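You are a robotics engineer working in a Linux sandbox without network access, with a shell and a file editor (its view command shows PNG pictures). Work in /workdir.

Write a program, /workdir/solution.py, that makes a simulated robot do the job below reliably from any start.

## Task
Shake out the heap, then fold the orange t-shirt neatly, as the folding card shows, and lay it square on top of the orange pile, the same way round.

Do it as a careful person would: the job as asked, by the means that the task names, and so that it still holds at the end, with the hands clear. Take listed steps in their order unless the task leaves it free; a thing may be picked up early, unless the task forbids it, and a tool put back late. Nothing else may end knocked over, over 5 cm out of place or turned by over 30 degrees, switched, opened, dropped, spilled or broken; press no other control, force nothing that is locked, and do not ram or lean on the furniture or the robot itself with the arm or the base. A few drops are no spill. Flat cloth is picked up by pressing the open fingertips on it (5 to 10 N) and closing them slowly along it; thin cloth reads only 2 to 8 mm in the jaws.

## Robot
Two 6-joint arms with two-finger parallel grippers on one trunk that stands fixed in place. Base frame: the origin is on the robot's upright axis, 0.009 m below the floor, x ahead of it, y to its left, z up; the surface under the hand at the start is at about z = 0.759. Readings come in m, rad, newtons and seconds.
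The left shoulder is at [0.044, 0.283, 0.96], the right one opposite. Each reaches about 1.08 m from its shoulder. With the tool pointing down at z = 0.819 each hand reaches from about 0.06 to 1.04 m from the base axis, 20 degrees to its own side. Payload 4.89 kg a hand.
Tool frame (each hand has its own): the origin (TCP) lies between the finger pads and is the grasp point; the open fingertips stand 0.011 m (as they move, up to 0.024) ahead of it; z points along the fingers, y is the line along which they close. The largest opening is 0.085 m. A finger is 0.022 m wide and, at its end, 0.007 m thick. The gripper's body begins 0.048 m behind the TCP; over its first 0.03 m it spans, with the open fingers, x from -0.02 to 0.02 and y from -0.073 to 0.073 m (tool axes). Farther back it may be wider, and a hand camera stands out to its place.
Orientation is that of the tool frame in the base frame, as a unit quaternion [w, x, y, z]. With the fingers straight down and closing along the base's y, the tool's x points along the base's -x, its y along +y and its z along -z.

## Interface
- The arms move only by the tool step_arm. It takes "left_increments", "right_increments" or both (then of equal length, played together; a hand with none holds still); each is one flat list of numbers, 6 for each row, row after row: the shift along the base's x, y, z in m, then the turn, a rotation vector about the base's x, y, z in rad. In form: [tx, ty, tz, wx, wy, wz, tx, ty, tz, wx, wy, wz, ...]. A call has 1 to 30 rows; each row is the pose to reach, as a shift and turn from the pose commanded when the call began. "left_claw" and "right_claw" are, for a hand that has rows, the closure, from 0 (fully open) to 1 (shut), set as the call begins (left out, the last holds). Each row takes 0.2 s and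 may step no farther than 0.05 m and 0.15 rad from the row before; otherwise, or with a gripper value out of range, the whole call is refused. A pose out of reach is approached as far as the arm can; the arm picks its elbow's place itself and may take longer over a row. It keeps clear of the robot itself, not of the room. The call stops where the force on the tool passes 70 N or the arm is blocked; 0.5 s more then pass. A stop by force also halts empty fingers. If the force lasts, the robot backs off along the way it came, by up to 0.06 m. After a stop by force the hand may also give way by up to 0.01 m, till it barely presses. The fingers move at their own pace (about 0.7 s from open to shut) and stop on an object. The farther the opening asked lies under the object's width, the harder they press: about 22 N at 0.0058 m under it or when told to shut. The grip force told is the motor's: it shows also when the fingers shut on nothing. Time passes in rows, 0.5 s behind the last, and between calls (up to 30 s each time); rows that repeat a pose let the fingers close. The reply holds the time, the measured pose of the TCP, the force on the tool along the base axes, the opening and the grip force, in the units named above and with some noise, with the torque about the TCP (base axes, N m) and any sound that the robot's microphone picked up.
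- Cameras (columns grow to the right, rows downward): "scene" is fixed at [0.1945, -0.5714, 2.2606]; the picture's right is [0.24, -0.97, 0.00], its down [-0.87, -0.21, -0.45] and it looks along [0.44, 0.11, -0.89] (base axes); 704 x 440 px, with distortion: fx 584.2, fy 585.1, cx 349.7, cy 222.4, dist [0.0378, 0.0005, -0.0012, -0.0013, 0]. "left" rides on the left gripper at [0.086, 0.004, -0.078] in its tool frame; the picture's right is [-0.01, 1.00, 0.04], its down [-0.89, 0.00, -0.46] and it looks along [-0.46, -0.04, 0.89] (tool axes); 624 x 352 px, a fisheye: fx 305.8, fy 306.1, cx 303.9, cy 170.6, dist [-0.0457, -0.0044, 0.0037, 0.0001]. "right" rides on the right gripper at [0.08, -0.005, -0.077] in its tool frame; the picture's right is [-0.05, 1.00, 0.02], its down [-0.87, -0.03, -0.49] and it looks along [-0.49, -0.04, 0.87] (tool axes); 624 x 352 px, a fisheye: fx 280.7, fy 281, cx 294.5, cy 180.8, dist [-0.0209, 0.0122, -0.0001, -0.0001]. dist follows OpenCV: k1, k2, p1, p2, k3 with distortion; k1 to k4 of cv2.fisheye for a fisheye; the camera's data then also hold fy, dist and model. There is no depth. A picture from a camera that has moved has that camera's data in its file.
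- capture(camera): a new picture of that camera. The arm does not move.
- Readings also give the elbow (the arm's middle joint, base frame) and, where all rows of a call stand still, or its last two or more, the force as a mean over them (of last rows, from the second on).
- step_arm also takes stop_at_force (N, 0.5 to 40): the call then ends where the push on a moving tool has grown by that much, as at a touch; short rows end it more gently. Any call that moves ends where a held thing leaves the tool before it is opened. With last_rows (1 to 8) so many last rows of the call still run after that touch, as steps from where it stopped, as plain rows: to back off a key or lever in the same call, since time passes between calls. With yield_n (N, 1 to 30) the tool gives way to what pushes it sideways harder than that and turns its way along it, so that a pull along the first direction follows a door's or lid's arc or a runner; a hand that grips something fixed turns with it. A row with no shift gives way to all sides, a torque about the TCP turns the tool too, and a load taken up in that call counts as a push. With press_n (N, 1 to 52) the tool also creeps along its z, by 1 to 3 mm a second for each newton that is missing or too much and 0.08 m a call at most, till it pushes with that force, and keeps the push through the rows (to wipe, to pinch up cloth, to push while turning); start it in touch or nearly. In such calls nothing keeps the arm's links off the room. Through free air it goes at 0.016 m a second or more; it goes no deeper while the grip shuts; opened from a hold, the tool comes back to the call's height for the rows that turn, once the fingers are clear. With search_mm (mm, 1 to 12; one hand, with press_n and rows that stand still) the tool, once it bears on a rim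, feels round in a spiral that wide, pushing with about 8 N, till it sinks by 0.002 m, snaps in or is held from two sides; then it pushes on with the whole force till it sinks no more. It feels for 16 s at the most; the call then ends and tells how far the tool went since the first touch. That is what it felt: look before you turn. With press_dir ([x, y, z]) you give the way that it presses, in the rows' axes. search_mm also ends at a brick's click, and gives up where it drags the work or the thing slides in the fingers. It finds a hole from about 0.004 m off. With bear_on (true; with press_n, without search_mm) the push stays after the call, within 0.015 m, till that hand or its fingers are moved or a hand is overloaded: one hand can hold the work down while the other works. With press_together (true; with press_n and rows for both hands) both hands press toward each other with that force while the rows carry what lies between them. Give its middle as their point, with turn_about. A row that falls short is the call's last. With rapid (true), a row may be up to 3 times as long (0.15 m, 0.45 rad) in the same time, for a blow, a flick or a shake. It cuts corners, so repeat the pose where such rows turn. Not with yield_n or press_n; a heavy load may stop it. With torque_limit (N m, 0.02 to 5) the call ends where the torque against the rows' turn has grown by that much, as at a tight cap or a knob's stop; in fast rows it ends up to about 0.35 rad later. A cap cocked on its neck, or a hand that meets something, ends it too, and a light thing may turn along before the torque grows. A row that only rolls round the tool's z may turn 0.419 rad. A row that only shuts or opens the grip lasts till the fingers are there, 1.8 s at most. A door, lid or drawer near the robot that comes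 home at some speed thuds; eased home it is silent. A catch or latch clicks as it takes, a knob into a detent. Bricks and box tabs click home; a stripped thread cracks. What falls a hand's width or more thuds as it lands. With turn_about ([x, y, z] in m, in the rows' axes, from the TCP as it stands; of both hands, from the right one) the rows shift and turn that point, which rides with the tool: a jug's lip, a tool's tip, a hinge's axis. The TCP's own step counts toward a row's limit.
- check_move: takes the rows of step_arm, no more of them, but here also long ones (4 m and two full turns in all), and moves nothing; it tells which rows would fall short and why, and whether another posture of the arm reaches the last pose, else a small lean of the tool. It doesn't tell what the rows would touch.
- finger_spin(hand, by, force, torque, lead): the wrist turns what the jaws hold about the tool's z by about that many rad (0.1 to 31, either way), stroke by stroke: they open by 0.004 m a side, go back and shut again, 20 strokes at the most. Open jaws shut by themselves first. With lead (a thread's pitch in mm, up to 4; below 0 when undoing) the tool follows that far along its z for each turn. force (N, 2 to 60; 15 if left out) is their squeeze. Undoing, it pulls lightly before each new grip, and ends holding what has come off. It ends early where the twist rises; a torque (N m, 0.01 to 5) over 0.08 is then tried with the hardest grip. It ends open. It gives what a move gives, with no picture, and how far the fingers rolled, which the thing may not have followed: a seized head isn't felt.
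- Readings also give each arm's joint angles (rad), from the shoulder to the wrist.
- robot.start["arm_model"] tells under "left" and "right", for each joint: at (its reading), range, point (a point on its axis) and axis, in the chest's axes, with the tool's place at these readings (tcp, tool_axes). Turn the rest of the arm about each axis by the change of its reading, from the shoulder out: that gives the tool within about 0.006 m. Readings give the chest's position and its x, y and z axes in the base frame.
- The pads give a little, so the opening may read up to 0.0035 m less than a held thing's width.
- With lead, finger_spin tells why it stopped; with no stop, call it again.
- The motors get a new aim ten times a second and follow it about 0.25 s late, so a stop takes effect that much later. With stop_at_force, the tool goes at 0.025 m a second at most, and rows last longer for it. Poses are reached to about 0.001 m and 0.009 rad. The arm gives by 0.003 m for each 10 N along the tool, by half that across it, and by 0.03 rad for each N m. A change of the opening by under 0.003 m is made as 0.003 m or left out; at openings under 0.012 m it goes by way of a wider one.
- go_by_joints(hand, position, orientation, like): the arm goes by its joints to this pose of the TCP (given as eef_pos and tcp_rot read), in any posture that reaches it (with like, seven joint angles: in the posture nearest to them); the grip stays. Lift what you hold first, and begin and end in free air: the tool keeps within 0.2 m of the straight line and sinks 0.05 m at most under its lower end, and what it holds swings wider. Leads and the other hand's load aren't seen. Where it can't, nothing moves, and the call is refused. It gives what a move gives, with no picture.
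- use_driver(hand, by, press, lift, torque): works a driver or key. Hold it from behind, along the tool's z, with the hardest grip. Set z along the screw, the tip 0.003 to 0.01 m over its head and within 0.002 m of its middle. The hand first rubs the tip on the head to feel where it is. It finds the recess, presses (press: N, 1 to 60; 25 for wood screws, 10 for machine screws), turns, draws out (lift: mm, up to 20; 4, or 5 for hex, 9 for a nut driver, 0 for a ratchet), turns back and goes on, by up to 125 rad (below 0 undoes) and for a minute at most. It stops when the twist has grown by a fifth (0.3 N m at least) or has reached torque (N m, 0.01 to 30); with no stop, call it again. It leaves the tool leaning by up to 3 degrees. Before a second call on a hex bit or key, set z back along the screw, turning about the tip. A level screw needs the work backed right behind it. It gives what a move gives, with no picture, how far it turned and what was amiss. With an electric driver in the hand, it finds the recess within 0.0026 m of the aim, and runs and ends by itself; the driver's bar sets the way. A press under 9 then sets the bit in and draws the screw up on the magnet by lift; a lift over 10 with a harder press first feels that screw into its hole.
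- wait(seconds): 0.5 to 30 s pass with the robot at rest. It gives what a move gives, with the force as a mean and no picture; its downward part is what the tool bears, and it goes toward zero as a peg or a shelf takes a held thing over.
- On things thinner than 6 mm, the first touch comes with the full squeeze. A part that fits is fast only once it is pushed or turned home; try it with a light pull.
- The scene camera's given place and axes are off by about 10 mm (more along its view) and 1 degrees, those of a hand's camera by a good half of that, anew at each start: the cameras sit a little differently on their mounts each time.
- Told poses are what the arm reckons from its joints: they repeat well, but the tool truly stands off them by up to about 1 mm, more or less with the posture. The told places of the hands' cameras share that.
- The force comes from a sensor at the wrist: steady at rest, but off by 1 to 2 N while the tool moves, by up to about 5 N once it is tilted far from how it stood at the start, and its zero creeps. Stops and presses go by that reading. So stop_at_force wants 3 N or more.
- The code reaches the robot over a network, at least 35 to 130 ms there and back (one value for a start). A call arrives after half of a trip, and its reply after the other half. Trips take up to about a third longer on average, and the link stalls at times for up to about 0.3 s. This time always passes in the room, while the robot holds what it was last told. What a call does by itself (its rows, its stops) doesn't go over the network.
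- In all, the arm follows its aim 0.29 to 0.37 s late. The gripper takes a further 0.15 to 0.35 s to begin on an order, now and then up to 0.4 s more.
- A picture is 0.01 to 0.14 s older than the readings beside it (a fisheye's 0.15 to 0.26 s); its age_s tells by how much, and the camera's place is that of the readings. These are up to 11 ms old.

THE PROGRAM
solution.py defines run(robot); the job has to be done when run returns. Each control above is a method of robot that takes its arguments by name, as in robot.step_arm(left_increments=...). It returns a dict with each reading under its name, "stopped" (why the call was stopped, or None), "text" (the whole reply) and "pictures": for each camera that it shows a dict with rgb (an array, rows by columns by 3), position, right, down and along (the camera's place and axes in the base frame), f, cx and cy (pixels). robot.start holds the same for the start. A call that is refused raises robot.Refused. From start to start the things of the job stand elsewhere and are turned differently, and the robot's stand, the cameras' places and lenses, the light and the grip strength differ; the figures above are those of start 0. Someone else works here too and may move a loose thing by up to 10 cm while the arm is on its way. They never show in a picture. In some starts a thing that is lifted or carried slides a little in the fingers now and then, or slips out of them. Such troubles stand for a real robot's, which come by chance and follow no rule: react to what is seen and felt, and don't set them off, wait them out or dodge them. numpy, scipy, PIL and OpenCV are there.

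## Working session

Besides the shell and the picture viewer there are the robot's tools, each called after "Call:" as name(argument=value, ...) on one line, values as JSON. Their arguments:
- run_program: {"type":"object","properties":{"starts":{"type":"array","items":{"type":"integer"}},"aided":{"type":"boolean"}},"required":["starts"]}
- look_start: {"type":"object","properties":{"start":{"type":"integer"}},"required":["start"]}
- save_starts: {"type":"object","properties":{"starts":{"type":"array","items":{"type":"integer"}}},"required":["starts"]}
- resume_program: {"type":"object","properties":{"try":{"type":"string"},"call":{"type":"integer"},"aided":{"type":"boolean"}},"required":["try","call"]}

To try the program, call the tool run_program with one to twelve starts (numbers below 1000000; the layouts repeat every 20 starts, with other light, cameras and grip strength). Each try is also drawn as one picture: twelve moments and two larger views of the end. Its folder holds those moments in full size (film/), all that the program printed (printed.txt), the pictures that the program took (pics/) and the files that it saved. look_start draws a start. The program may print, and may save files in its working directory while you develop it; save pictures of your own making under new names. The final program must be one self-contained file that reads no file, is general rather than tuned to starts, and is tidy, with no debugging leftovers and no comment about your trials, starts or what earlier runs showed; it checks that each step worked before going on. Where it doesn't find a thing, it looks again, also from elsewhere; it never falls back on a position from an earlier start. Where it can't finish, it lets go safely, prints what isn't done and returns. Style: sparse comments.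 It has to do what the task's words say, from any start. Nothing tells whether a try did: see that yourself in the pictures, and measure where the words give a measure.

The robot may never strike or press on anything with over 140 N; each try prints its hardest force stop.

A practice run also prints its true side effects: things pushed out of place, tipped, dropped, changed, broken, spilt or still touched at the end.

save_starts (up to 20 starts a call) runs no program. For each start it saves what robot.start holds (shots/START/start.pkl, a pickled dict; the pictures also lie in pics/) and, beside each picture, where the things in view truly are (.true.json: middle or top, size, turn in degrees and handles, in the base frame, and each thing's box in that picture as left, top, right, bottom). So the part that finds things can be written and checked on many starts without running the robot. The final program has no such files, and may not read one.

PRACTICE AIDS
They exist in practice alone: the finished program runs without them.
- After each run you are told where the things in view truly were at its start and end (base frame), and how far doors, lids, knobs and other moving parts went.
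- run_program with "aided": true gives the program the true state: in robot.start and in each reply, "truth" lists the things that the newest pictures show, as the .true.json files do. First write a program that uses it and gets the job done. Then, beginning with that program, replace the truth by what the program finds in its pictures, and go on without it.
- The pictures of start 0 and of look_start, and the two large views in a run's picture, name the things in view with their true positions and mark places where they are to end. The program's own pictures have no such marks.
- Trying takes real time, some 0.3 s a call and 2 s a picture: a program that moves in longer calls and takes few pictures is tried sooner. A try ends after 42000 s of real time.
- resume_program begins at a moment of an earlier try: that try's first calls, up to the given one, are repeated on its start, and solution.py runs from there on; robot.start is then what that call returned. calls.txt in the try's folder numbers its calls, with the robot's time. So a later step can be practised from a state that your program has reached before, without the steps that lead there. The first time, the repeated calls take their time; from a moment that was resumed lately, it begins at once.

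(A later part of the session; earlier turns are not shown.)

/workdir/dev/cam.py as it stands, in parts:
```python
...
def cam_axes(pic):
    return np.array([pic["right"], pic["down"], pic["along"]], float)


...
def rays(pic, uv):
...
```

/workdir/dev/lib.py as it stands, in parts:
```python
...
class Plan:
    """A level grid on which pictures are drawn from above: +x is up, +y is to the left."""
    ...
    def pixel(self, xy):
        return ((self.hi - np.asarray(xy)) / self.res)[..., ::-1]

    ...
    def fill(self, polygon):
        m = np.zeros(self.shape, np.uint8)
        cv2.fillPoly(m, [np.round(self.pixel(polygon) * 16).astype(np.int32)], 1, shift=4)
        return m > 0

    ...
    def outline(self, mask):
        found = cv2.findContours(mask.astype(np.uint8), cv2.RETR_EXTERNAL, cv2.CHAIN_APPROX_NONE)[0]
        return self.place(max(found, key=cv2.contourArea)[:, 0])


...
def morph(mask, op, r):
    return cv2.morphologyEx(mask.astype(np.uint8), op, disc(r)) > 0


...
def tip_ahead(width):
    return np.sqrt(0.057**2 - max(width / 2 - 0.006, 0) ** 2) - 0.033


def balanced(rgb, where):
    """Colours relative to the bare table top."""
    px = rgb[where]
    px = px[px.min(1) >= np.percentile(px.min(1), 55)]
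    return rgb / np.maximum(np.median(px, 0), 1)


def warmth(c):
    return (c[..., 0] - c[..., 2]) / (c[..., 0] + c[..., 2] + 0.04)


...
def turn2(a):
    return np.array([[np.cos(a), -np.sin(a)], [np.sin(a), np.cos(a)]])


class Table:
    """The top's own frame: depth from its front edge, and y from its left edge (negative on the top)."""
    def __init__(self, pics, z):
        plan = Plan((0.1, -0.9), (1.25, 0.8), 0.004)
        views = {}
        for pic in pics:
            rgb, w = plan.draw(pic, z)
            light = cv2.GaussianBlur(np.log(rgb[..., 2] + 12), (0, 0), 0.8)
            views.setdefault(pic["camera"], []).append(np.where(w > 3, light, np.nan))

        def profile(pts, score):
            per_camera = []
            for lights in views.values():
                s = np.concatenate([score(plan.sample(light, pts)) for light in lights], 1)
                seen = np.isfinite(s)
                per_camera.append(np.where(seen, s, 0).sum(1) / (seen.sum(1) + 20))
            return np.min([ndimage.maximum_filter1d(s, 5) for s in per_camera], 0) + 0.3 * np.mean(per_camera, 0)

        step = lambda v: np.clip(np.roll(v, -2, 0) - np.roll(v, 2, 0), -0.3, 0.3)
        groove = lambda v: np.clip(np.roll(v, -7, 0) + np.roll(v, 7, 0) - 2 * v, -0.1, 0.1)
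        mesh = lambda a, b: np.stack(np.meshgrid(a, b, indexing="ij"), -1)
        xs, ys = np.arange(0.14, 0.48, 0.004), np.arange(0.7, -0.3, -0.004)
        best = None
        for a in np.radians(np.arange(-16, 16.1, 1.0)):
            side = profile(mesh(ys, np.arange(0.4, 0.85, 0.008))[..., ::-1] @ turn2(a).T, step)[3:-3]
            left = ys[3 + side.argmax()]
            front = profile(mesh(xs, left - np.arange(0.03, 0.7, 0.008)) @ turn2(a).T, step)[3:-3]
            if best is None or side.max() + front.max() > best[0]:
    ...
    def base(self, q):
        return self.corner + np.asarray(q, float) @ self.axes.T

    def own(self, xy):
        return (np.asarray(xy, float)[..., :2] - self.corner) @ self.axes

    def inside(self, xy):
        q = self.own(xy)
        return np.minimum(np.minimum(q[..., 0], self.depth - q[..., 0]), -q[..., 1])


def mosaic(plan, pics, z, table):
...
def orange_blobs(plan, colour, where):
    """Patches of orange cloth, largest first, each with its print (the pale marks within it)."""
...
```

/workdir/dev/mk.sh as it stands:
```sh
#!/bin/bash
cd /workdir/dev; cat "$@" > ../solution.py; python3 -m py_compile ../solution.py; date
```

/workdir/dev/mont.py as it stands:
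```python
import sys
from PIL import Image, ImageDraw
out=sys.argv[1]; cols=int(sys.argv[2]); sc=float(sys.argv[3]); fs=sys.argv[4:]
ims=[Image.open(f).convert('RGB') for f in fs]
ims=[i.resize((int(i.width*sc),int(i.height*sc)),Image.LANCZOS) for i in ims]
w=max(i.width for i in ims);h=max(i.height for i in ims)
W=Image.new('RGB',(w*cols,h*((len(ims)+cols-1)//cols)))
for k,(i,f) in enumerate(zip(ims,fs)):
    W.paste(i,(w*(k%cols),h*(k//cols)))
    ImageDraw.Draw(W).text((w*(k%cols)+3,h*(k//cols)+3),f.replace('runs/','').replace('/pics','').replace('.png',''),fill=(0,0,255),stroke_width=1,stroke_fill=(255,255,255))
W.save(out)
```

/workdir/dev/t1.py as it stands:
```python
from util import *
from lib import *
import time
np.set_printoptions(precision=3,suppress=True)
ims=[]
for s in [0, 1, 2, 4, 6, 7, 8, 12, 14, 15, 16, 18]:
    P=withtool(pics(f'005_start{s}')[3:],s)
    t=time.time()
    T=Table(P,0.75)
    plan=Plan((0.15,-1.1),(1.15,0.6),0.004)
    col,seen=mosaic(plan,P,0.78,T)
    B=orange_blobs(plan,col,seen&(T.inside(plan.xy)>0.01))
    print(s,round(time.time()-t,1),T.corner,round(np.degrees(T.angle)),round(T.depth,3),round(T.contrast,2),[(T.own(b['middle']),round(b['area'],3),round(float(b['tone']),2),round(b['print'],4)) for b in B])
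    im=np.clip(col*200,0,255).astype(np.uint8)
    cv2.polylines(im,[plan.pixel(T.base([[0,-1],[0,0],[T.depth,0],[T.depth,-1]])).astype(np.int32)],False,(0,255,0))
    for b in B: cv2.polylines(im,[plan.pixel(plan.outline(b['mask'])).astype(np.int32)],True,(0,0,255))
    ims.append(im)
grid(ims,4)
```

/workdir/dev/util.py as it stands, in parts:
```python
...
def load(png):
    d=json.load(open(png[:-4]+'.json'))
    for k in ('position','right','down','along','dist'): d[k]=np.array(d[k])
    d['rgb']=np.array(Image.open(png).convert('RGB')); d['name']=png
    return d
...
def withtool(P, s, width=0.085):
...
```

View /workdir/pics/a.png

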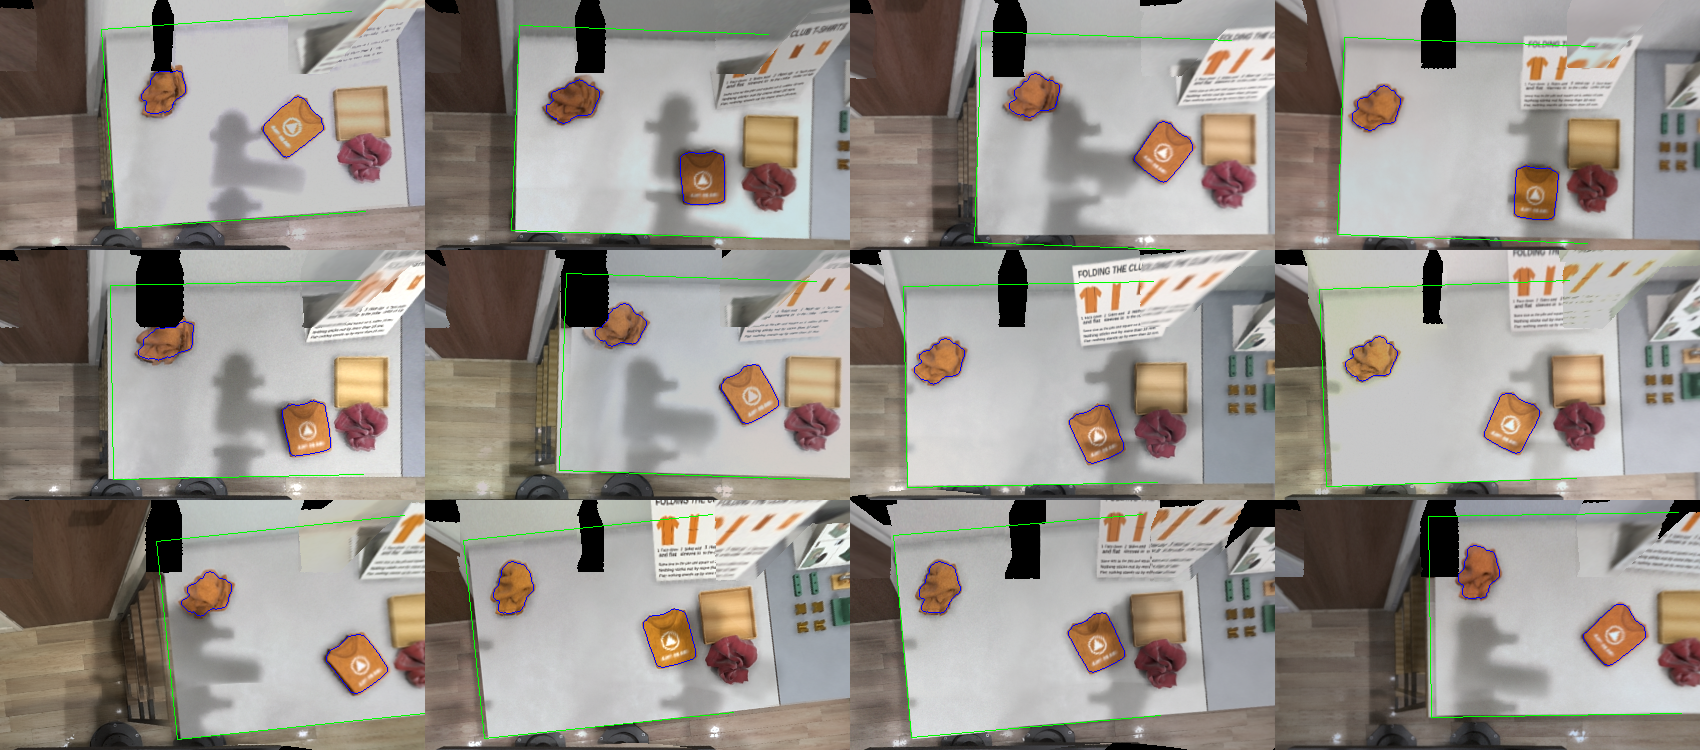

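```bash
cd /workdir/dev && python3 - <<'EOF'
s=open('see.py').read()
s=s.replace("""            light = cv2.GaussianBlur(np.log(rgb[..., 2] + 12), (0, 0), 0.8)
""","""            ahead = (w > 3) & (np.linalg.norm(plan.xy - (0.6, -0.25), axis=-1) < 0.25)
            c = cv2.GaussianBlur(balanced(rgb, ahead), (0, 0), 0.8)
            light = np.clip(np.log(c[..., 2] + 0.02) - 2 * np.abs(warmth(c)), -0.6, 0.1)
""").replace("-0.3, 0.3)\n        groove","-0.4, 0.4)\n        groove")
open('see.py','w').write(s)
EOF
cat > mot.py <<'EOF'


HANDS = ("left", "right")
SIDE = {"left": 1, "right": -1}
TIP = 0.024
OPENING = 0.085


class Trouble(Exception):
    pass


def rotv(v):
    return Rot.from_rotvec(np.asarray(v, float)).as_matrix()


def unit(v):
    return np.asarray(v, float) / (np.linalg.norm(v) + 1e-12)


def heading(v):
    return np.arctan2(v[1], v[0])


def wrap(a):
    return (a + np.pi) % (2 * np.pi) - np.pi


def down(yaw=0.0, lean=(0.0, 0.0)):
    """Fingers down, turned by yaw; the tips lean toward the level vector lean by its length."""
    return rotv([lean[1], -lean[0], 0]) @ rotv([0, 0, yaw]) @ np.diag([-1.0, 1.0, -1.0])


def state(xy, z, yaw=0.0, lean=(0.0, 0.0)):
    """A hand's state: the place of its shut fingertips, its yaw and its lean."""
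    return np.array([xy[0], xy[1], z, yaw, lean[0], lean[1]], float)


def tool_pose(s):
    R = down(s[3], s[4:])
    return s[:3] - TIP * R[:, 2], R


class Arm:
    """Closed-form posture of one arm, in the elbow-up branch that it starts in."""

    def __init__(self, model, chest):
        pt = np.array(model["point"]) + chest
        across = np.array(model["axis"][1])
        flat = lambda v: np.linalg.norm(v - across * (v @ across))
        self.base = pt[0]
        self.upper, self.fore = flat(pt[3] - pt[1]), flat(pt[4] - pt[3])
        self.side = (pt[5] - pt[0]) @ across
        self.link = np.linalg.norm(np.cross(pt[6] - pt[5], model["axis"][6]))
        self.tool = abs((np.array(model["tcp"]) + chest - pt[5]) @ np.array(model["axis"][6]))

    def posture(self, s):
        p, R = tool_pose(s)
        z = R[:, 2]
        wrist = p - self.tool * z
        d = wrist - self.base
        pan = heading(d) - np.arcsin(np.clip(self.side / np.hypot(d[0], d[1]), -1, 1))
        out, across = np.array([np.cos(pan), np.sin(pan), 0]), np.array([-np.sin(pan), np.cos(pan), 0])
        link = unit(np.cross(z, across))
        knuckle = wrist - self.link * link
        end = knuckle - self.side * across
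        a, b = (end - self.base) @ out, (end - self.base)[2]
        span = np.hypot(a, b)
        up = np.arctan2(b, a) + np.arccos(np.clip((self.upper**2 + span**2 - self.fore**2) / (2 * self.upper * span), -1, 1))
        elbow = self.base + self.upper * (np.cos(up) * out + [0, 0, np.sin(up)])
        shift = self.side * across
        links = [(self.base + shift, elbow + shift, 0.062), (elbow + shift, elbow, 0.062), (elbow, end, 0.048),
                 (end - 0.1 * shift, knuckle, 0.05), (knuckle, wrist, 0.05), (wrist, p - 0.09 * z, 0.046),
                 (p + R @ [0.04, 0, -0.1], p + R @ [0.085, 0, -0.088], 0.03),
                 (p + R @ [0, -0.04, -0.06], p + R @ [0, 0.04, -0.06], 0.022), (p - 0.05 * z, p + 0.01 * z, 0.02)]
        return dict(spare=self.upper + self.fore - span, span=span, links=links,
                    roll=np.arctan2(np.cross(link, R[:, 0]) @ z, -link @ R[:, 0]))

    def within_reach(self, s):
        """The state with as much outward lean added as the arm needs to get there."""
        if self.posture(s)["spare"] >= 0.015:
            return s
        out = np.r_[0, 0, 0, 0, unit(s[:2] - self.base[:2])]
        lo, hi = 0.0, 1.15
        for _ in range(9):
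            mid = (lo + hi) / 2
            lo, hi = (lo, mid) if self.posture(s + mid * out)["spare"] >= 0.015 else (mid, hi)
        return s + hi * out

    def spheres(self, s):
        links = self.posture(s)["links"]
        t = np.linspace(0, 1, 9)[:, None]
        return np.vstack([a + t * (b - a) for a, b, _ in links]), np.repeat([r for _, _, r in links], len(t))


class Hands:
    def __init__(self, robot, first=None):
        self.robot, self.now = robot, robot.start
        first = first or robot.start
        self.arm = {h: Arm(first["arm_model"][h], np.array(first["chest position"])) for h in HANDS}
        self.at, self.aim, self.mount, self.fix = {}, {}, {}, {}
        for h in HANDS:
            self.now = first
            p, R = self.pose(h)
            pic = first["pictures"][h]
            self.mount[h] = R.T @ (pic["position"] - p), R.T @ cam_axes(pic).T
            self.now = robot.start
            self.at[h], self.fix[h] = np.zeros(6), np.zeros(6)
            self.resync(h)

    def pose(self, h):
        w, x, y, z = self.now[h + "_tcp_rot"]
        return np.array(self.now[h + "_eef_pos"], float), Rot.from_quat([x, y, z, w]).as_matrix()

    def width(self, h):
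        return self.now[h + "_grip_width"]

    def force(self, h):
        return np.array(self.now[h + "_contact_force"], float)

    def resync(self, h, sink=0.0):
        p, R = self.pose(h)
        p = p + sink * R[:, 2]
        lean = unit(R[:2, 2]) * np.arccos(np.clip(-R[2, 2], -1, 1))
        yaw = heading(-(rotv([lean[1], -lean[0], 0]).T @ R)[:, 0])
        self.aim[h] = p, R
        self.at[h] = np.r_[p + TIP * R[:, 2], self.at[h][3] + wrap(yaw - self.at[h][3]), lean]

    def gap(self, states):
        (a, ra), (b, rb) = (self.arm[h].spheres(states[h]) for h in HANDS)
        return (np.linalg.norm(a[:, None] - b, axis=-1) - ra[:, None] - rb).min()

    def rows(self, legs, step, turn):
        """Tool poses for each row along straight legs; a leg may give its own step length."""
        at = {h: self.at[h] for h in HANDS if any(h in leg for leg in legs)}
        last = {h: self.aim[h] for h in at}
        rows = []
        for leg in legs:
            to = {h: np.asarray(leg.get(h, at[h]), float) for h in at}
            poses = lambda t: {h: tool_pose(self.arm[h].within_reach(at[h] + t * (to[h] - at[h]))) for h in at}
            size = lambda a, b, d: max(max(np.linalg.norm(a[h][0] - b[h][0]) / d, Rot.from_matrix(a[h][1] @ b[h][1].T).magnitude() / turn) for h in at)
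            ts = np.linspace(0, 1, 9)
            way = [poses(t) for t in ts]
            cost = np.r_[0, np.cumsum([size(a, b, leg.get("step", step)) + 1e-6 for a, b in zip(way, way[1:])])]
            n = int(np.ceil(cost[-1]))
            for t in np.interp(np.arange(1, n + 1) * cost[-1] / n, cost, ts):
                row = poses(t)
                parts = int(np.ceil(size(last, row, step) / 1.04 + 1e-9))
                for f in np.arange(1, parts + 1) / parts:
                    rows.append({h: (last[h][0] + f * (row[h][0] - last[h][0]),
                                     rotv(f * Rot.from_matrix(row[h][1] @ last[h][1].T).as_rotvec()) @ last[h][1]) for h in at})
                last = row
            at = to
        return rows, at

    def move(self, *legs, opening=None, **opts):
        """Go through the legs; tells whether the hands got to the end of them."""
        gain = 3 if opts.get("rapid") else 1
        rows, end = self.rows(legs, 0.047 * gain, 0.14 * gain)
        while rows:
            turns = [max(Rot.from_matrix(row[h][1] @ self.aim[h][1].T).magnitude() for h in row) for row in rows[:30]]
            n = next((i for i, a in enumerate(turns) if a > 2.9), len(turns))
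            part, rows = rows[:n], rows[n:]
            args = {h + "_increments": [float(v) for row in part for v in
                                        (*(row[h][0] - self.aim[h][0]), *Rot.from_matrix(row[h][1] @ self.aim[h][1].T).as_rotvec())]
                    for h in end}
            if opening is not None:
                widths = opening if isinstance(opening, dict) else dict.fromkeys(end, opening)
                args.update({h + "_claw": float(np.clip(1 - w / OPENING, 0, 1)) for h, w in widths.items()})
            self.now = self.robot.step_arm(**args, **opts)
            self.aim.update(part[-1])
            short = "out of reach" in self.now["text"] and any(np.linalg.norm(self.pose(h)[0] - self.aim[h][0]) > 0.006 for h in end)
            if self.now["stopped"] or short or "press_n" in opts:
                for h in end:
                    self.resync(h, 0.0003 * opts.get("press_n", 0))
                return not (self.now["stopped"] or short)
        self.at.update(end)
        return True

    def shifted(self, hands, by):
        return {h: self.at[h] + np.r_[by, 0, 0, 0] for h in hands}

    def stay(self, hands, n=1):
        return [{h: self.at[h] for h in hands}] * n

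    def look(self, h):
        pic = dict(self.robot.capture(camera=h)["pictures"][h], camera=h)
        pic["tool"] = (*self.pose(h), self.width(h))
        pic["told"] = np.array(pic["position"], float), cam_axes(pic)
        return corrected(pic, self.fix[h])

    def facing(self, h, target, distance, yaw=0.0, lean=(0.0, 0.0)):
        """The state in which the clear part of the hand's picture is centred on the target."""
        R = down(yaw, lean)
        place, axes = self.mount[h]
        tip = np.asarray(target) - R @ (place + distance * unit(axes @ [0, -0.22, 1]) - [0, 0, TIP])
        return state(tip, tip[2], yaw, lean)


def corrected(pic, fix):
    """The picture's camera data with a correction of the mount (shift and turn in tool axes)."""
    R = pic["tool"][1]
    position, axes = pic["told"]
    right, below, along = axes @ rotv(R @ fix[3:]).T
    return dict(pic, position=position + R @ fix[:3], right=right, down=below, along=along)
EOF
cat cam.py mot.py see.py > lib.py; python3 t1.py | cut -c1-45
python3 -c "
from lib import *
import pickle,time
class R: start=pickle.load(open('../shots/1/start.pkl','rb'))
H=Hands(R)
def rad(h,p,l):
    v=unit(np.array(p[:2])-H.arm[h].base[:2]); return state(p,p[2],heading(v),v*l)
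for h,s in [('right',state([0.41,-0.426],0.815,0.8,[0.33,0])),('right',rad('right',[0.38,-0.25,1.0],0.9)),('left',rad('left',[0.39,0.09,0.99],1.08)),('left',rad('left',[0.395,0.055,0.99],1.1)),('right',state([0.36,-0.35],1.276,0,[-0.1,0])),('right',state([0.4,-0.45],1.076,1.0))]:
    q=H.arm[h].posture(s); print(q['span'],q['roll'])
t=time.time(); r=H.rows([{'left':state([0.7,-0.1],1.2,-1.5),'right':state([0.7,-0.4],1.2,1.5)}],0.047,0.14); print(len(r[0]),time.time()-t)
"
```

```text
0 0.3 [0.235 0.133] 4 0.8 0.33 [(array([ 0.35
1 0.3 [0.224 0.244] -1 0.82 0.39 [(array([ 0.
2 0.3 [0.212 0.088] 0 0.792 0.29 [(array([ 0.
4 0.3 [0.212 0.345] -2 0.792 0.38 [(array([ 0
6 0.3 [0.24  0.152] 0 0.776 0.31 [(array([ 0.
7 0.3 [0.27  0.059] -2 0.788 0.37 [(array([ 0
8 0.3 [0.202 0.368] 1 0.808 0.38 [(array([ 0.
12 0.3 [0.192 0.387] 3 0.8 0.34 [(array([ 0.2
14 0.3 [ 0.193 -0.116] 6 0.792 0.28 [(array([
15 0.3 [0.195 0.362] 6 0.8 0.38 [(array([ 0.3
16 0.3 [0.202 0.355] 5 0.812 0.39 [(array([ 0
18 0.3 [ 0.289 -0.031] 1 0.8 0.32 [(array([ 0
0.15291284020042217 1.3302149412358015
0.1527626080247489 0.83177116486554
0.1522249826325839 -0.3224062117728404
0.1812807691464155 -0.2690092791806299
0.625411064359795 0.20001132603824173
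0.4376944020603341 1.4909192708409373
12 0.011571168899536133
```

```bash
cd /workdir/dev && python3 - <<'EOF'
s=open('mot.py').read()
a=s.index("    def within_reach"); b=s.index("    def spheres")
s=s[:a]+'''    def within_reach(self, s):
        """The state with as much lean added, outward or inward, as the arm needs to get there."""
        fits = lambda q: q["spare"] >= 0.015 and q["span"] >= 0.18
        q = self.posture(s)
        if fits(q):
            return s
        out = np.r_[0, 0, 0, 0, unit(s[:2] - self.base[:2])] * (1 if q["span"] > 0.4 else -1)
        lo, hi = 0.0, 1.15
        for _ in range(9):
            mid = (lo + hi) / 2
            lo, hi = (lo, mid) if fits(self.posture(s + mid * out)) else (mid, hi)
        return s + hi * out

'''+s[b:]
open('mot.py','w').write(s)
EOF
cat > dbg.py <<'EOF'

import time, pickle
np.set_printoptions(precision=3, suppress=True, linewidth=200)
T0 = time.time()
def note(*a):
    with open('notes.txt', 'a') as f:
        print(*a, file=f)
def truth(A, name='orange t-shirt'):
    for t in (A.now.get('truth') or []):
        if t['name'] == name:
            return t
def say(A, s):
    t = truth(A)
    extra = [l[:150] for l in A.now['text'].split('\n') if not l.startswith(('time_s', 'left_', 'right_', 'chest', 'head', 'left joints', 'right joints'))]
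    note('==', s, 'real', round(time.time() - T0), 'sim', A.now['time_s'], *[x for h in HANDS for x in (h[0].upper(), A.pose(h)[0] + TIP * A.pose(h)[1][:, 2], A.width(h), A.force(h))], extra or '')
    if t:
        note('     own', np.array(t['own_corners']).tolist(), 'neck', t['neck'], 'open', t['lies_open'], 'top', t['top_z'])
SHOT = [0]
def show(name, plan, colour, lines=(), points=()):
    im = np.ascontiguousarray(np.clip(colour * 215, 0, 255).astype(np.uint8))
    for k, l in enumerate(lines):
        cv2.polylines(im, [np.round(plan.pixel(l) * 16).astype(np.int32)], True, [(0, 0, 255), (0, 160, 0), (200, 0, 200)][k % 3], 1, cv2.LINE_AA, 4)
    for p in points:
        cv2.circle(im, tuple(int(v) for v in plan.pixel(p[:2])), 3, (0, 0, 0), -1)
    SHOT[0] += 1
    cv2.imwrite(f'v{SHOT[0]:02d}_{name}.png', im[..., ::-1])
EOF
cat > e4.py <<'EOF'


class Job:
    def __init__(self, robot):
        self.robot = robot
        self.hands = Hands(robot)

    def survey(self):
        H = self.hands
        pics = []
        for x, lean in ((0.36, -0.1), (0.54, 0.1)):
            H.move({"left": state((x, 0.27), 1.275, 0, (lean, 0)), "right": state((x, -0.35), 1.275, 0, (lean, 0))})
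            pics += [H.look(h) for h in HANDS]
        self.table = T = Table(pics, 0.75)
        plan = Plan((0.15, -1.1), (1.15, 0.6), 0.004)
        colour, seen = mosaic(plan, pics, T.z + 0.03, T)
        blobs = orange_blobs(plan, colour, seen & (T.inside(plan.xy) > 0.01))
        pile = max(blobs, key=lambda b: b["print"])
        heap = max((b for b in blobs if b is not pile), key=lambda b: b["tone"])
        self.pile_outline = plan.outline(pile["mask"])
        self.park = state((0.42, max(T.base((0.2, 0))[1] + 0.16, 0.25)), 1.0, -0.8)
        c = np.r_[pile["middle"], T.z + 0.04]
        self.calib = []
        for dist, yaw, off in [(0.5, 0, (0, 0.2)), (0.27, 0, (0, 0)), (0.3, -1.5, (0, 0)), (0.5, -1.5, (0.0, 0)), (0.5, 0, (0, -0.1)), (0.5, 1.5, (0.0, 0)), (0.3, 1.5, (0, 0))]:
            H.move({"right": H.facing("right", c + [*off, 0], dist + 0.05, yaw), "left": self.park})
            say(H, 'view')
            self.calib.append(H.look("right"))
        spot = T.base((0.28, -0.45))
        H.move({"right": state(spot, 0.95, 0.5)}, {"right": state(spot, 0.782, 0.5)}, opening=0.02)
        H.move({"right": state(spot, 0.72, 0.5)}, stop_at_force=4)
        say(H, 'touch')
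        T.z = H.pose("right")[0][2] - tip_ahead(0.02)
        H.move(H.shifted(["right"], (0, 0, 0.2)))
        self.table = Table(pics, T.z)
        self.centre = self.table.base((0.36, -0.3))
        self.heap = heap["middle"]
        pickle.dump(dict(pics=pics, calib=self.calib, z=T.z, pile=c, table=vars(self.table), outline=self.pile_outline), open('survey.pkl', 'wb'))

    def view(self, name, around):
        H, T = self.hands, self.table
        pics = []
        H.move({"left": self.park, "right": np.r_[H.at["right"][:2], max(H.at["right"][2], 1.05), H.at["right"][3:]]}, opening=OPENING)
        out = unit(around - H.arm["right"].base[:2])
        for d in (-0.13, 0.13):
            H.move({"right": H.facing("right", np.r_[around + out * d, T.z], 0.47, heading(out))})
            pics.append(H.look("right"))
        plan = Plan(self.centre - 0.42, self.centre + 0.42, 0.002)
        colour, seen = mosaic(plan, pics, T.z + 0.005, T)
        free = seen & (T.inside(plan.xy) > 0.003) & ~morph(plan.fill(self.pile_outline), cv2.MORPH_DILATE, 14)
        w = warmth(cv2.GaussianBlur(colour, (0, 0), 0.7))
        m = morph(free & (w > 0.15), cv2.MORPH_OPEN, 2)
        labels, n = ndimage.label(m)
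        m = labels == 1 + np.argmax(np.bincount(labels.ravel())[1:])
        m = ndimage.binary_fill_holes(m & (w > 0.42 * np.median(w[m])))
        self.plan, self.colour, self.mask, self.edge = plan, colour, m, plan.outline(m)
        say(H, 'view ' + name + ' area %.4f' % (m.sum() * plan.res**2))
        pickle.dump(dict(pics=pics, truth=truth(H)), open(f'view_{name}.pkl', 'wb'))

    def yaw_for(self, h, xy, closing, want):
        options = [heading(closing) + np.pi / 2 + k * np.pi for k in range(-3, 3)]
        pan = heading(np.asarray(xy) - self.hands.arm[h].base[:2])
        return min((a for a in options if abs(a - pan) < 2.6), key=lambda a: abs(a - want))

    def grasps(self, points, closings):
        H, best = self.hands, None
        for order in ((0, 1), (1, 0)):
            P = dict(zip(HANDS, (points[i] for i in order)))
            C = dict(zip(HANDS, (closings[i] for i in order)))
            across = unit(P["left"] - P["right"])
            a = wrap(heading(across) - np.pi / 2)
            lean = np.clip((0.24 - np.linalg.norm(P["left"] - P["right"])) * 2, 0, 0.3)
            S = {h: state(P[h], self.table.z, self.yaw_for(h, P[h], C[h], a - SIDE[h] * np.pi / 2), -SIDE[h] * across * lean) for h in HANDS}
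            real = {h: H.arm[h].within_reach(S[h]) for h in HANDS}
            cost = 0.2 * abs(a) + sum(np.linalg.norm(real[h][4:]) for h in HANDS) + 30 * max(0, 0.04 - H.gap(real))
            if best is None or cost < best[0]:
                best = cost, S
        return best

    def pinch(self, S, opening=0.045, variant=0):
        H, z = self.hands, self.table.z
        at = lambda dz: {h: np.r_[s[:2], z + dz, s[3:]] for h, s in S.items()}
        H.move(at(0.15), at(0.02), dict(at(0.008), step=0.012), opening=opening)
        say(H, 'over')
        H.move(*H.stay(S, 3), press_n=6)
        say(H, 'press')
        if variant == 0:
            H.move(*H.stay(S, 1), press_n=6, opening=0)
        elif variant == 1:
            H.move(*H.stay(S, 1), opening=0)
        else:
            H.move(*H.stay(S, 7), H.shifted(S, (0, 0, 0.01)), opening=0)
        say(H, f'shut{variant}')

    def single(self):
        H, T = self.hands, self.table
        mid = self.plan.xy[self.mask].mean(0)
        cost = lambda h, p: np.linalg.norm(H.arm[h].within_reach(state(p, T.z))[4:])
        cand = [(np.linalg.norm(p - mid) - 0.3 * cost(h, p), h, p) for h in HANDS for p in self.edge[::5]]
        _, h, p = max(cand, key=lambda c: c[0])
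        inward = unit(mid - p)
        p = p + 0.02 * inward
        show('heap', self.plan, self.colour, [self.edge], [p])
        if h == 'left':
            H.move({'right': state((0.45, min(-0.4, self.centre[1] - 0.4)), 1.1, 0.5)})
        self.pinch({h: state(p, T.z, self.yaw_for(h, p, turn2(np.pi / 2) @ inward, -SIDE[h] * 0.6))})
        yaw = -SIDE[h] * 0.6
        along = T.axes[:, 1] * SIDE[h]
        c = T.base((0.3, -0.3))
        H.move(H.shifted([h], (0, 0, 0.15)), {h: state(c - along * 0.1, T.z + 0.53, yaw)})
        say(H, 'up')
        self.shake([h])
        H.move({h: state(c - along * 0.2, T.z + 0.42, yaw)}, {h: state(c + along * 0.17, T.z + 0.05, yaw)}, {h: state(c + along * 0.21, T.z + 0.02, yaw)})
        say(H, 'laid')
        self.release([h])

    def shake(self, hands):
        H = self.hands
        low, high = H.shifted(hands, (0, 0, -0.1)), H.shifted(hands, (0, 0, 0))
        H.move(*[low, high] * 3, high, rapid=True)
        say(H, 'shaken')

    def release(self, hands):
        H = self.hands
        H.move(*H.stay(hands, 4), H.shifted(hands, (0, 0, 0.12)), opening=0.035)
        say(H, 'released')

    def double(self, S, drop, variant):
        H, T = self.hands, self.table
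        self.pinch(S, variant=variant)
        across = S["left"][:2] - S["right"][:2]
        a = wrap(heading(across) - np.pi / 2) - T.angle
        d = np.linalg.norm(across)
        def pair(depth, z, d):
            lean = np.clip((0.24 - d) * 2, 0, 0.3)
            return {h: state(T.base((depth, -0.3 + SIDE[h] * d / 2)), T.z + z, S[h][3] - a, -SIDE[h] * T.axes[:, 1] * lean) for h in HANDS}
        up = {h: np.r_[S[h][:2] - SIDE[h] * unit(across) * 0.025, T.z + 0.15, S[h][3:]] for h in HANDS}
        H.move(up, pair(0.4, drop + 0.1, d - 0.05))
        say(H, 'up')
        H.move(pair(0.4, drop + 0.1, 0.5), stop_at_force=3)
        d = np.linalg.norm(H.at["left"][:2] - H.at["right"][:2]) - 0.015
        say(H, 'spread %.3f' % d)
        H.move(pair(0.4, drop + 0.1, d))
        say(H, 'eased')
        self.shake(HANDS)
        H.move(pair(0.6, drop + 0.01, d), pair(0.64 - drop, 0.05, d), pair(0.58 - drop, 0.015, d))
        say(H, 'laid')
        self.release(HANDS)

    def tips(self):
        hull = cv2.convexHull(self.edge.astype(np.float32))[:, 0].astype(float)
        d = hull[:, None] - hull
        cross = d[:, :, None, 0] * d[:, None, :, 1] - d[:, :, None, 1] * d[:, None, :, 0]
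        i, j = np.unravel_index((cross.max(2) - cross.min(2)).argmax(), cross.shape[:2])
        return hull[[i, cross[i, j].argmax(), j, cross[i, j].argmin()]]

    def inset(self, p):
        near = self.mask & (np.linalg.norm(self.plan.xy - p, axis=-1) < 0.05)
        inward = unit(self.plan.xy[near].mean(0) - p)
        return p + 0.02 * inward, turn2(np.pi / 2) @ inward


def checks(H, robot):
    H.move({'right': state((0.5, -0.35), 0.95), 'left': state((0.5, 0.3), 0.95)})
    rng = np.random.default_rng(int(abs(robot.start['left_eef_pos'][0]) * 1e4))
    out = []
    while len(out) < 50:
        m = np.array([rng.uniform(0.35, 0.7), rng.uniform(-0.45, 0.25)])
        a = rng.uniform(-2.0, 2.0); d = rng.uniform(0.08, 0.4); z = rng.choice([0.8, 0.85, 1.15])
        v = np.array([-np.sin(a), np.cos(a)])
        l = rng.choice([0, 0.15, 0.3])
        G = {'left': state(m + v * d / 2, z, np.clip(a - rng.choice([1.57, 0]), -2.6, 1.6), -v * l), 'right': state(m - v * d / 2, z, np.clip(a + rng.choice([1.57, 0]), -1.6, 2.3), v * l)}
        if not -0.08 < H.gap({h: H.arm[h].within_reach(G[h]) for h in HANDS}) < 0.05:
            continue
        S = {h: [H.arm[h].within_reach(H.at[h] + (G[h] - H.at[h]) * (i / 14) ** 0.5) for i in range(1, 15)] for h in HANDS}
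        r = robot.check_move(**{h + '_increments': [float(x) for p, R in map(tool_pose, S[h]) for x in (*(p - H.aim[h][0]), *Rot.from_matrix(R @ H.aim[h][1].T).as_rotvec())] for h in HANDS})
        out.append((S, r['text']))
    pickle.dump(out, open('checks.pkl', 'wb'))


def run(robot):
    J = Job(robot)
    H = J.hands
    J.survey()
    checks(H, robot)
    J.view('heap', J.heap)
    J.single()
    J.view('line', J.centre)
    e = J.edge[::3]
    i, j = np.unravel_index(np.linalg.norm(e[:, None] - e, axis=-1).argmax(), (len(e), len(e)))
    P, C = zip(J.inset(e[i]), J.inset(e[j]))
    show('line', J.plan, J.colour, [J.edge], P)
    J.double(J.grasps(P, C)[1], 0.33, 1)
    for k in range(2):
        J.view(f'wide{k}', J.centre)
        tips = J.tips()
        opts = []
        for i in range(4):
            P, C = zip(J.inset(tips[i]), J.inset(tips[i - 1]))
            cost, S = J.grasps(P, C)
            d = np.linalg.norm(P[0] - P[1])
            depth = J.table.own(np.array(P))[:, 0]
            opts.append((cost + 8 * abs(d - 0.27) - (2 * depth.mean() if k else 0) + (3 if depth.max() < 0.33 else 0), S, P))
        _, S, P = min(opts, key=lambda o: o[0])
        show('wide', J.plan, J.colour, [J.edge, tips], P)
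        J.double(S, 0.39, 2)
    J.view('last', J.centre)
    show('last', J.plan, J.colour, [J.edge])
EOF
./mk.sh cam.py mot.py see.py dbg.py e4.py
cat > fake.py <<'EOF'
"""Kinematic stand-in for the robot, to catch crashes and over-long rows before a real try."""
import sys, os, pickle, runpy, numpy as np, cv2
from scipy.spatial.transform import Rotation as Rot
sys.path.insert(0,'/workdir/dev')
from util import *
import cam
class Fake:
    class Refused(Exception): pass
    def __init__(s, k):
        s.start=pickle.load(open(f'/workdir/shots/{k}/start.pkl','rb')); s.now={a:b for a,b in s.start.items() if a!='pictures'}
        s.P=withtool(pics(f'005_start{k}')[3:],k); s.t=0
        s.mount={}
        for h in ('left','right'):
            p,R=s.pose(h); q=s.start['pictures'][h]; s.mount[h]=R.T@(q['position']-p),R.T@cam.cam_axes(q).T
        import lib
        s.plan=lib.Plan((0,-1.3),(1.3,0.9),0.002); T=lib.Table(s.P,0.75)
        s.tex=(np.clip(lib.mosaic(s.plan,s.P,0.755,T)[0]*200,0,255)).astype(np.uint8)
    def pose(s,h):
        w,x,y,z=s.now[h+'_tcp_rot']; return np.array(s.now[h+'_eef_pos']),Rot.from_quat([x,y,z,w]).as_matrix()
    def step_arm(s,**a):
        s.now=dict(s.now,stopped=None,text=''); g=3 if a.get('rapid') else 1
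        for h in ('left','right'):
            if h+'_increments' not in a:
                assert h+'_claw' not in a; continue
            r=np.array(a[h+'_increments']).reshape(-1,6); assert 1<=len(r)<=30
            rr=np.vstack([np.zeros(6),r]); assert np.linalg.norm(np.diff(rr[:,:3],axis=0),axis=1).max()<=0.05*g
            Q=Rot.from_rotvec(rr[:,3:]); assert (Q[1:]*Q[:-1].inv()).magnitude().max()<=0.15*g
            p,R=s.pose(h); p=p+r[-1,:3]; x,y,z,w=(Q[-1]*Rot.from_matrix(R)).as_quat()
            if 'stop_at_force' in a: p[2]=max(p[2],0.779); s.now['stopped']='force'
            s.now[h+'_eef_pos']=list(p); s.now[h+'_tcp_rot']=[w,x,y,z]
            if h+'_claw' in a: s.now[h+'_grip_width']=max(0.004,0.085*(1-a[h+'_claw']))
            n=len(r)
        s.t+=0.2*n+0.6; s.now['time_s']=round(s.t,1)
        return s.now
    def wait(s,seconds): return s.now
    def check_move(s,**a): return dict(text='')
    def capture(s,camera):
        q=dict(s.start['pictures'][camera])
        if camera!='scene':
            p,R=s.pose(camera); mp,mR=s.mount[camera]; q['position']=p+R@mp; q['right'],q['down'],q['along']=(R@mR).T
            v,u=np.mgrid[:352,:624]; d=cam.rays(q,np.dstack([u,v])).reshape(352,624,3)
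            xy=q['position'][:2]+d[...,:2]*((0.755-q['position'][2])/np.minimum(d[...,2:],-1e-3))
            uv=s.plan.pixel(xy).astype(np.float32); q['rgb']=cv2.remap(s.tex,np.ascontiguousarray(uv[...,0]),np.ascontiguousarray(uv[...,1]),cv2.INTER_LINEAR)
        return dict(pictures={camera:q})
if __name__=='__main__':
    os.makedirs('/tmp/fake',exist_ok=True); os.system('rm -f /tmp/fake/*'); F=Fake(int(sys.argv[1])); os.chdir('/tmp/fake')
    runpy.run_path('/workdir/solution.py')['run'](F); print('sim',F.t)
EOF
cat cam.py mot.py see.py > lib.py; time python3 fake.py 1
```

```text
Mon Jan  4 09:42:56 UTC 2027
sim 138.0
real	0m3.566s
user	0m4.713s
sys	0m0.169s
```

Call:
run_program(starts=[0,1,7,12,14,15], aided=true)

```text
start 0: the program ran to its end; ended at 174 s after 133 calls; force stops 0; side effects: none; picture: runs/006_start0/film.png
truly, at the start (base frame, m): orange t-shirt middle [0.8, -0.05, 0.791], its own corners (two of the hem, then the upper outer ends) [[0.872, -0.017, 0.761], [0.807, -0.051, 0.761], [0.718, 0.024, 0.76], [0.879, -0.102, 0.76]], the middle of its top edge [0.713, -0.059, 0.764], 20% lying open; folded orange t-shirt middle [0.645, -0.574, 0.789]; folded orange t-shirt middle [0.645, -0.574, 0.769]
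truly, at the end (base frame, m): orange t-shirt middle [0.61, -0.149, 0.765], its own corners (two of the hem, then the upper outer ends) [[0.465, -0.297, 0.769], [0.437, -0.01, 0.789], [0.717, 0.087, 0.765], [0.679, -0.333, 0.766]], the middle of its top edge [0.808, -0.145, 0.762], 83% lying open; light switch rocker middle [1.045, -0.032, 1.202], turned to 7.0 degrees (shut -7.0, open 7.0)
truly, parts that move: light switch rocker turns from -7 (shut) to 7 (open) degrees: 7 at the start, 7 to 7 on the way, 7 at the end

start 1: the program ran to its end; ended at 184 s after 134 calls; force stops 0; side effects: none; picture: runs/006_start1/film.png
truly, at the start (base frame, m): orange t-shirt middle [0.742, 0.011, 0.79], its own corners (two of the hem, then the upper outer ends) [[0.82, -0.002, 0.76], [0.748, 0.006, 0.76], [0.716, 0.118, 0.759], [0.778, -0.076, 0.759]], the middle of its top edge [0.666, 0.052, 0.763], 20% lying open; folded orange t-shirt middle [0.441, -0.507, 0.788]
truly, at the end (base frame, m): orange t-shirt middle [0.481, -0.056, 0.767], its own corners (two of the hem, then the upper outer ends) [[0.648, 0.101, 0.763], [0.687, -0.185, 0.765], [0.398, -0.279, 0.782], [0.41, 0.147, 0.783]], the middle of its top edge [0.482, -0.084, 0.765], 66% lying open; light switch rocker middle [1.002, 0.005, 1.201], turned to 7.0 degrees (shut -7.0, open 7.0)
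truly, parts that move: light switch rocker turns from -7 (shut) to 7 (open) degrees: 7 at the start, 7 to 7 on the way, 7 at the end; door lever turns from 0 (shut) to 40 (open) degrees: -0 at the start, -0 to -0 on the way, -0 at the end

start 7: the program ran to its end; ended at 175 s after 133 calls; force stops 0; side effects: none; picture: runs/006_start7/film.png
truly, at the start (base frame, m): orange t-shirt middle [0.864, -0.165, 0.772], its own corners (two of the hem, then the upper outer ends) [[0.939, -0.19, 0.741], [0.869, -0.171, 0.741], [0.855, -0.055, 0.741], [0.886, -0.256, 0.741]], the middle of its top edge [0.794, -0.112, 0.745], 20% lying open; folded orange t-shirt middle [0.586, -0.693, 0.77]; folded orange t-shirt middle [0.586, -0.693, 0.75]
truly, at the end (base frame, m): orange t-shirt middle [0.563, -0.215, 0.746], its own corners (two of the hem, then the upper outer ends) [[0.711, -0.41, 0.742], [0.805, -0.115, 0.75], [0.588, -0.023, 0.748], [0.439, -0.402, 0.752]], the middle of its top edge [0.465, -0.143, 0.752], 76% lying open; light switch rocker middle [1.055, -0.174, 1.183], turned to 7.0 degrees (shut -7.0, open 7.0)
truly, parts that move: light switch rocker turns from -7 (shut) to 7 (open) degrees: 7 at the start, 7 to 7 on the way, 7 at the end; door lever turns from 0 (shut) to 40 (open) degrees: -0 at the start, -0 to -0 on the way, -0 at the end

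start 12: the program ran to its end; ended at 176 s after 134 calls; force stops 0; side effects: none; picture: runs/006_start12/film.png
truly, at the start (base frame, m): orange t-shirt middle [0.706, 0.205, 0.784], its own corners (two of the hem, then the upper outer ends) [[0.783, 0.186, 0.754], [0.712, 0.2, 0.754], [0.689, 0.314, 0.754], [0.735, 0.116, 0.754]], the middle of its top edge [0.633, 0.252, 0.758], 20% lying open
truly, at the end (base frame, m): orange t-shirt middle [0.472, 0.08, 0.768], its own corners (two of the hem, then the upper outer ends) [[0.406, 0.242, 0.769], [0.381, -0.04, 0.786], [0.373, -0.061, 0.797], [0.645, 0.192, 0.754]], the middle of its top edge [0.476, 0.042, 0.754], 43% lying open; light switch rocker middle [0.99, 0.187, 1.196], turned to 7.0 degrees (shut -7.0, open 7.0)
truly, parts that move: light switch rocker turns from -7 (shut) to 7 (open) degrees: 7 at the start, 7 to 7 on the way, 7 at the end; door lever turns from 0 (shut) to 40 (open) degrees: -0 at the start, -0 to -0 on the way, -0 at the end

start 14: the program ran to its end; ended at 188 s after 133 calls; force stops 0; side effects: none; picture: runs/006_start14/film.png
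truly, at the start (base frame, m): orange t-shirt middle [0.783, -0.22, 0.779], its own corners (two of the hem, then the upper outer ends) [[0.861, -0.23, 0.749], [0.789, -0.225, 0.749], [0.751, -0.115, 0.749], [0.823, -0.306, 0.749]], the middle of its top edge [0.704, -0.184, 0.753], 20% lying open
truly, at the end (base frame, m): orange t-shirt middle [0.521, -0.418, 0.756], its own corners (two of the hem, then the upper outer ends) [[0.723, -0.509, 0.758], [0.709, -0.257, 0.754], [0.408, -0.287, 0.774], [0.518, -0.519, 0.755]], the middle of its top edge [0.445, -0.45, 0.753], 66% lying open; light switch rocker middle [1.003, -0.246, 1.19], turned to 7.0 degrees (shut -7.0, open 7.0)
truly, parts that move: light switch rocker turns from -7 (shut) to 7 (open) degrees: 7 at the start, 7 to 7 on the way, 7 at the end; door lever turns from 0 (shut) to 40 (open) degrees: -0 at the start, -0 to -0 on the way, -0 at the end

start 15: the program ran to its end; ended at 190 s after 134 calls; force stops 0; side effects: none; picture: runs/006_start15/film.png
truly, at the start (base frame, m): orange t-shirt middle [0.811, 0.252, 0.783], its own corners (two of the hem, then the upper outer ends) [[0.877, 0.296, 0.753], [0.819, 0.253, 0.752], [0.719, 0.312, 0.752], [0.897, 0.214, 0.752]], the middle of its top edge [0.728, 0.229, 0.756], 20% lying open; door lever middle [0.997, 0.634, 1.022], turned to -0.0 degrees (shut 0.0, open 40.0)
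truly, at the end (base frame, m): orange t-shirt middle [0.589, 0.1, 0.757], its own corners (two of the hem, then the upper outer ends) [[0.639, -0.116, 0.753], [0.423, -0.089, 0.773], [0.381, 0.227, 0.765], [0.826, 0.156, 0.756]], the middle of its top edge [0.614, 0.289, 0.753], 88% lying open; light switch rocker middle [1.004, 0.221, 1.194], turned to 7.0 degrees (shut -7.0, open 7.0)
truly, parts that move: door lever turns from 0 (shut) to 40 (open) degrees: -0 at the start, -0 to -0 on the way, -0 at the end; light switch rocker turns from -7 (shut) to 7 (open) degrees: 7 at the start, 7 to 7 on the way, 7 at the end
```

```bash
cd /workdir; python3 dev/mont.py pics/a.png 5 0.75 $(for s in 0 1 7 12 14 15; do ls runs/006_start$s/v0*.png; done); grep "^==" runs/006_start0/notes.txt | sed -n '8,42p' | cut -c1-170
```

```text
== touch real 31 sim 26.3 L [0.42  0.306 1.   ] 0.0852 [ 0.1  0.2 -0.1] R [ 0.545 -0.297  0.759] 0.0196 [0.  0.  1.5] ["stopped in row 2 (right hand): the force on the to
== view heap area 0.0296 real 51 sim 39.5 L [0.42  0.306 0.999] 0.0852 [0.4 0.5 0.1] R [ 0.85  -0.004  1.108] 0.0852 [ 1.2 -0.9 -0.2] 
== over real 67 sim 42.9 L [0.42  0.306 0.999] 0.0852 [0.  0.  0.1] R [ 0.891 -0.1    0.768] 0.0452 [-0.2 -0.4  0.1] 
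== press real 96 sim 44.2 L [0.42  0.306 0.999] 0.0852 [ 0.  -0.1  0. ] R [ 0.891 -0.1    0.761] 0.0456 [-0.1  0.1  1.9] 
== shut0 real 170 sim 47.1 L [0.42  0.306 0.999] 0.0852 [ 0.  -0.3  0. ] R [ 0.891 -0.099  0.763] 0.004 [0.9 0.5 7. ] 
== up real 263 sim 51.8 L [0.42  0.306 0.999] 0.0852 [0.  0.1 0. ] R [ 0.548 -0.05   1.288] 0.0036 [ 0.1 -0.1 -1. ] 
== shaken real 301 sim 54.0 L [0.42  0.306 0.999] 0.0852 [-0.1  0.   0.1] R [ 0.548 -0.05   1.288] 0.0036 [-0.2  0.1 -0.9] 
== laid real 369 sim 58.3 L [0.42  0.306 0.999] 0.0852 [ 0.2 -0.2  0.2] R [ 0.57  -0.359  0.778] 0.0036 [-0.3  0.8  0. ] 
== released real 408 sim 61.0 L [0.42  0.306 0.999] 0.0852 [ 0.  -0.1  0.3] R [ 0.569 -0.359  0.898] 0.0348 [-0.4  0.3 -0.5] 
== view line area 0.0570 real 417 sim 67.8 L [0.42  0.306 0.999] 0.0852 [ 0.   0.3 -0.1] R [ 0.671 -0.095  1.108] 0.0848 [ 0.1  0.  -0.3] 
== over real 454 sim 72.5 L [0.533 0.034 0.768] 0.0452 [-0.1 -0.2  0.7] R [ 0.567 -0.362  0.766] 0.0452 [-0.1  0.2  0.8] 
== press real 483 sim 73.8 L [0.533 0.034 0.762] 0.0452 [0.3 0.1 1.2] R [ 0.566 -0.362  0.763] 0.0452 [-0.3  0.2  2. ] 
== shut1 real 667 sim 79.5 L [0.533 0.034 0.762] 0.004 [-0.1 -0.4  2.7] R [ 0.566 -0.362  0.765] 0.0064 [-0.3  0.1  5.4] 
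== up real 754 sim 82.4 L [0.643 0.032 1.19 ] 0.0036 [ 0.1  0.  -0.5] R [ 0.668 -0.315  1.191] 0.0056 [-0.2  0.2 -1. ] 
== spread 0.436 real 837 sim 85.5 L [0.639 0.082 1.19 ] 0.0036 [ 0.2 -1.6  0.3] R [ 0.671 -0.367  1.19 ] 0.0056 [-0.1  2.  -0.7] ["stopped in row 2 (left hand): the force
== eased real 861 sim 86.4 L [0.641 0.075 1.19 ] 0.0036 [ 0.4 -0.7 -0.2] R [ 0.67 -0.36  1.19] 0.0056 [-0.3  0.8 -0.5] 
== shaken real 923 sim 88.6 L [0.641 0.075 1.19 ] 0.0036 [-0.1 -0.6 -0.2] R [ 0.67 -0.36  1.19] 0.0056 [ 0.4  1.1 -0.7] 
== laid real 1029 sim 92.5 L [0.491 0.064 0.775] 0.0036 [ 0.4 -0.6  0.3] R [ 0.521 -0.37   0.775] 0.0056 [0.6 1.  0.1] 
== released real 1085 sim 95.2 L [0.492 0.064 0.895] 0.0348 [ 0.   0.3 -0.1] R [ 0.521 -0.37   0.895] 0.0348 [-0.3  0.3 -0.8] 
== view wide0 area 0.0926 real 1103 sim 101.8 L [0.42  0.307 1.001] 0.0852 [-0.1 -0.1  0. ] R [ 0.672 -0.094  1.108] 0.0848 [-0.4  0.  -0.2] 
== over real 1120 sim 106.7 L [ 0.733 -0.26   0.768] 0.0452 [0.3 0.3 0.6] R [ 0.498 -0.384  0.768] 0.0448 [-0.1  0.3 -0.1] 
== press real 1145 sim 108.0 L [ 0.735 -0.261  0.762] 0.0452 [-0.6  0.3  1.6] R [ 0.498 -0.384  0.762] 0.0448 [0.1 0.5 0.2] 
== shut2 real 1208 sim 110.3 L [ 0.734 -0.261  0.772] 0.0036 [-0.3  0.1  0.1] R [ 0.498 -0.384  0.772] 0.0044 [ 0.5  0.4 -0.7] 
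== up real 1309 sim 113.9 L [ 0.647 -0.035  1.251] 0.0036 [ 0.4 -0.1  0. ] R [ 0.663 -0.25   1.251] 0.0044 [ 0.2  0.3 -0.4] 
== spread 0.296 real 1382 sim 116.9 L [0.644 0.013 1.251] 0.0036 [ 0.  -2.3 -0.2] R [ 0.667 -0.297  1.251] 0.0044 [-0.5  3.  -0.3] ["stopped in row 2 (left hand): the for
== eased real 1400 sim 117.8 L [0.645 0.006 1.248] 0.0036 [ 0.2 -0.3  0.1] R [ 0.666 -0.291  1.25 ] 0.0044 [ 0.   1.1 -0.8] 
== shaken real 1455 sim 120.2 L [0.645 0.006 1.25 ] 0.0036 [ 0.1 -0.5 -0.4] R [ 0.665 -0.291  1.25 ] 0.0044 [-0.3  1.  -0.6] 
== laid real 1574 sim 124.8 L [ 0.436 -0.008  0.774] 0.0036 [ 0.6 -0.8  0.2] R [ 0.456 -0.305  0.775] 0.0044 [-0.1  1.5 -0.3] 
== released real 1638 sim 127.5 L [ 0.435 -0.009  0.895] 0.0348 [-0.6 -0.2 -0.3] R [ 0.456 -0.305  0.895] 0.0352 [ 0.2  0.6 -0.9] 
== view wide1 area 0.1056 real 1649 sim 135.1 L [0.42  0.307 1.   ] 0.0852 [0.2 0.4 0.2] R [ 0.672 -0.094  1.108] 0.0852 [-0.1  0.4 -0.3] 
== over real 1664 sim 139.6 L [ 0.761 -0.003  0.767] 0.0452 [-0.3 -0.1  0.6] R [ 0.701 -0.268  0.768] 0.0452 [-0.5  0.2  0. ] 
== press real 1695 sim 141.1 L [ 0.76  -0.003  0.76 ] 0.0452 [-0.1  0.4  0.9] R [ 0.701 -0.268  0.761] 0.0452 [0.  0.1 0. ] 
== shut2 real 1891 sim 148.3 L [ 0.76  -0.003  0.77 ] 0.0048 [-0.2 -0.2  0.1] R [ 0.701 -0.268  0.771] 0.004 [-0.2  0.6 -0.6] 
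== up real 1973 sim 151.3 L [ 0.648 -0.032  1.251] 0.0048 [ 0.4 -0.3  0. ] R [ 0.662 -0.252  1.251] 0.004 [ 0.2  0.3 -1. ] 
== spread 0.277 real 2031 sim 153.8 L [0.645 0.002 1.251] 0.0048 [ 0.3 -1.9  0. ] R [ 0.665 -0.289  1.251] 0.004 [-0.2  2.4 -0.5] ["stopped in row 1 (left hand): the forc
```

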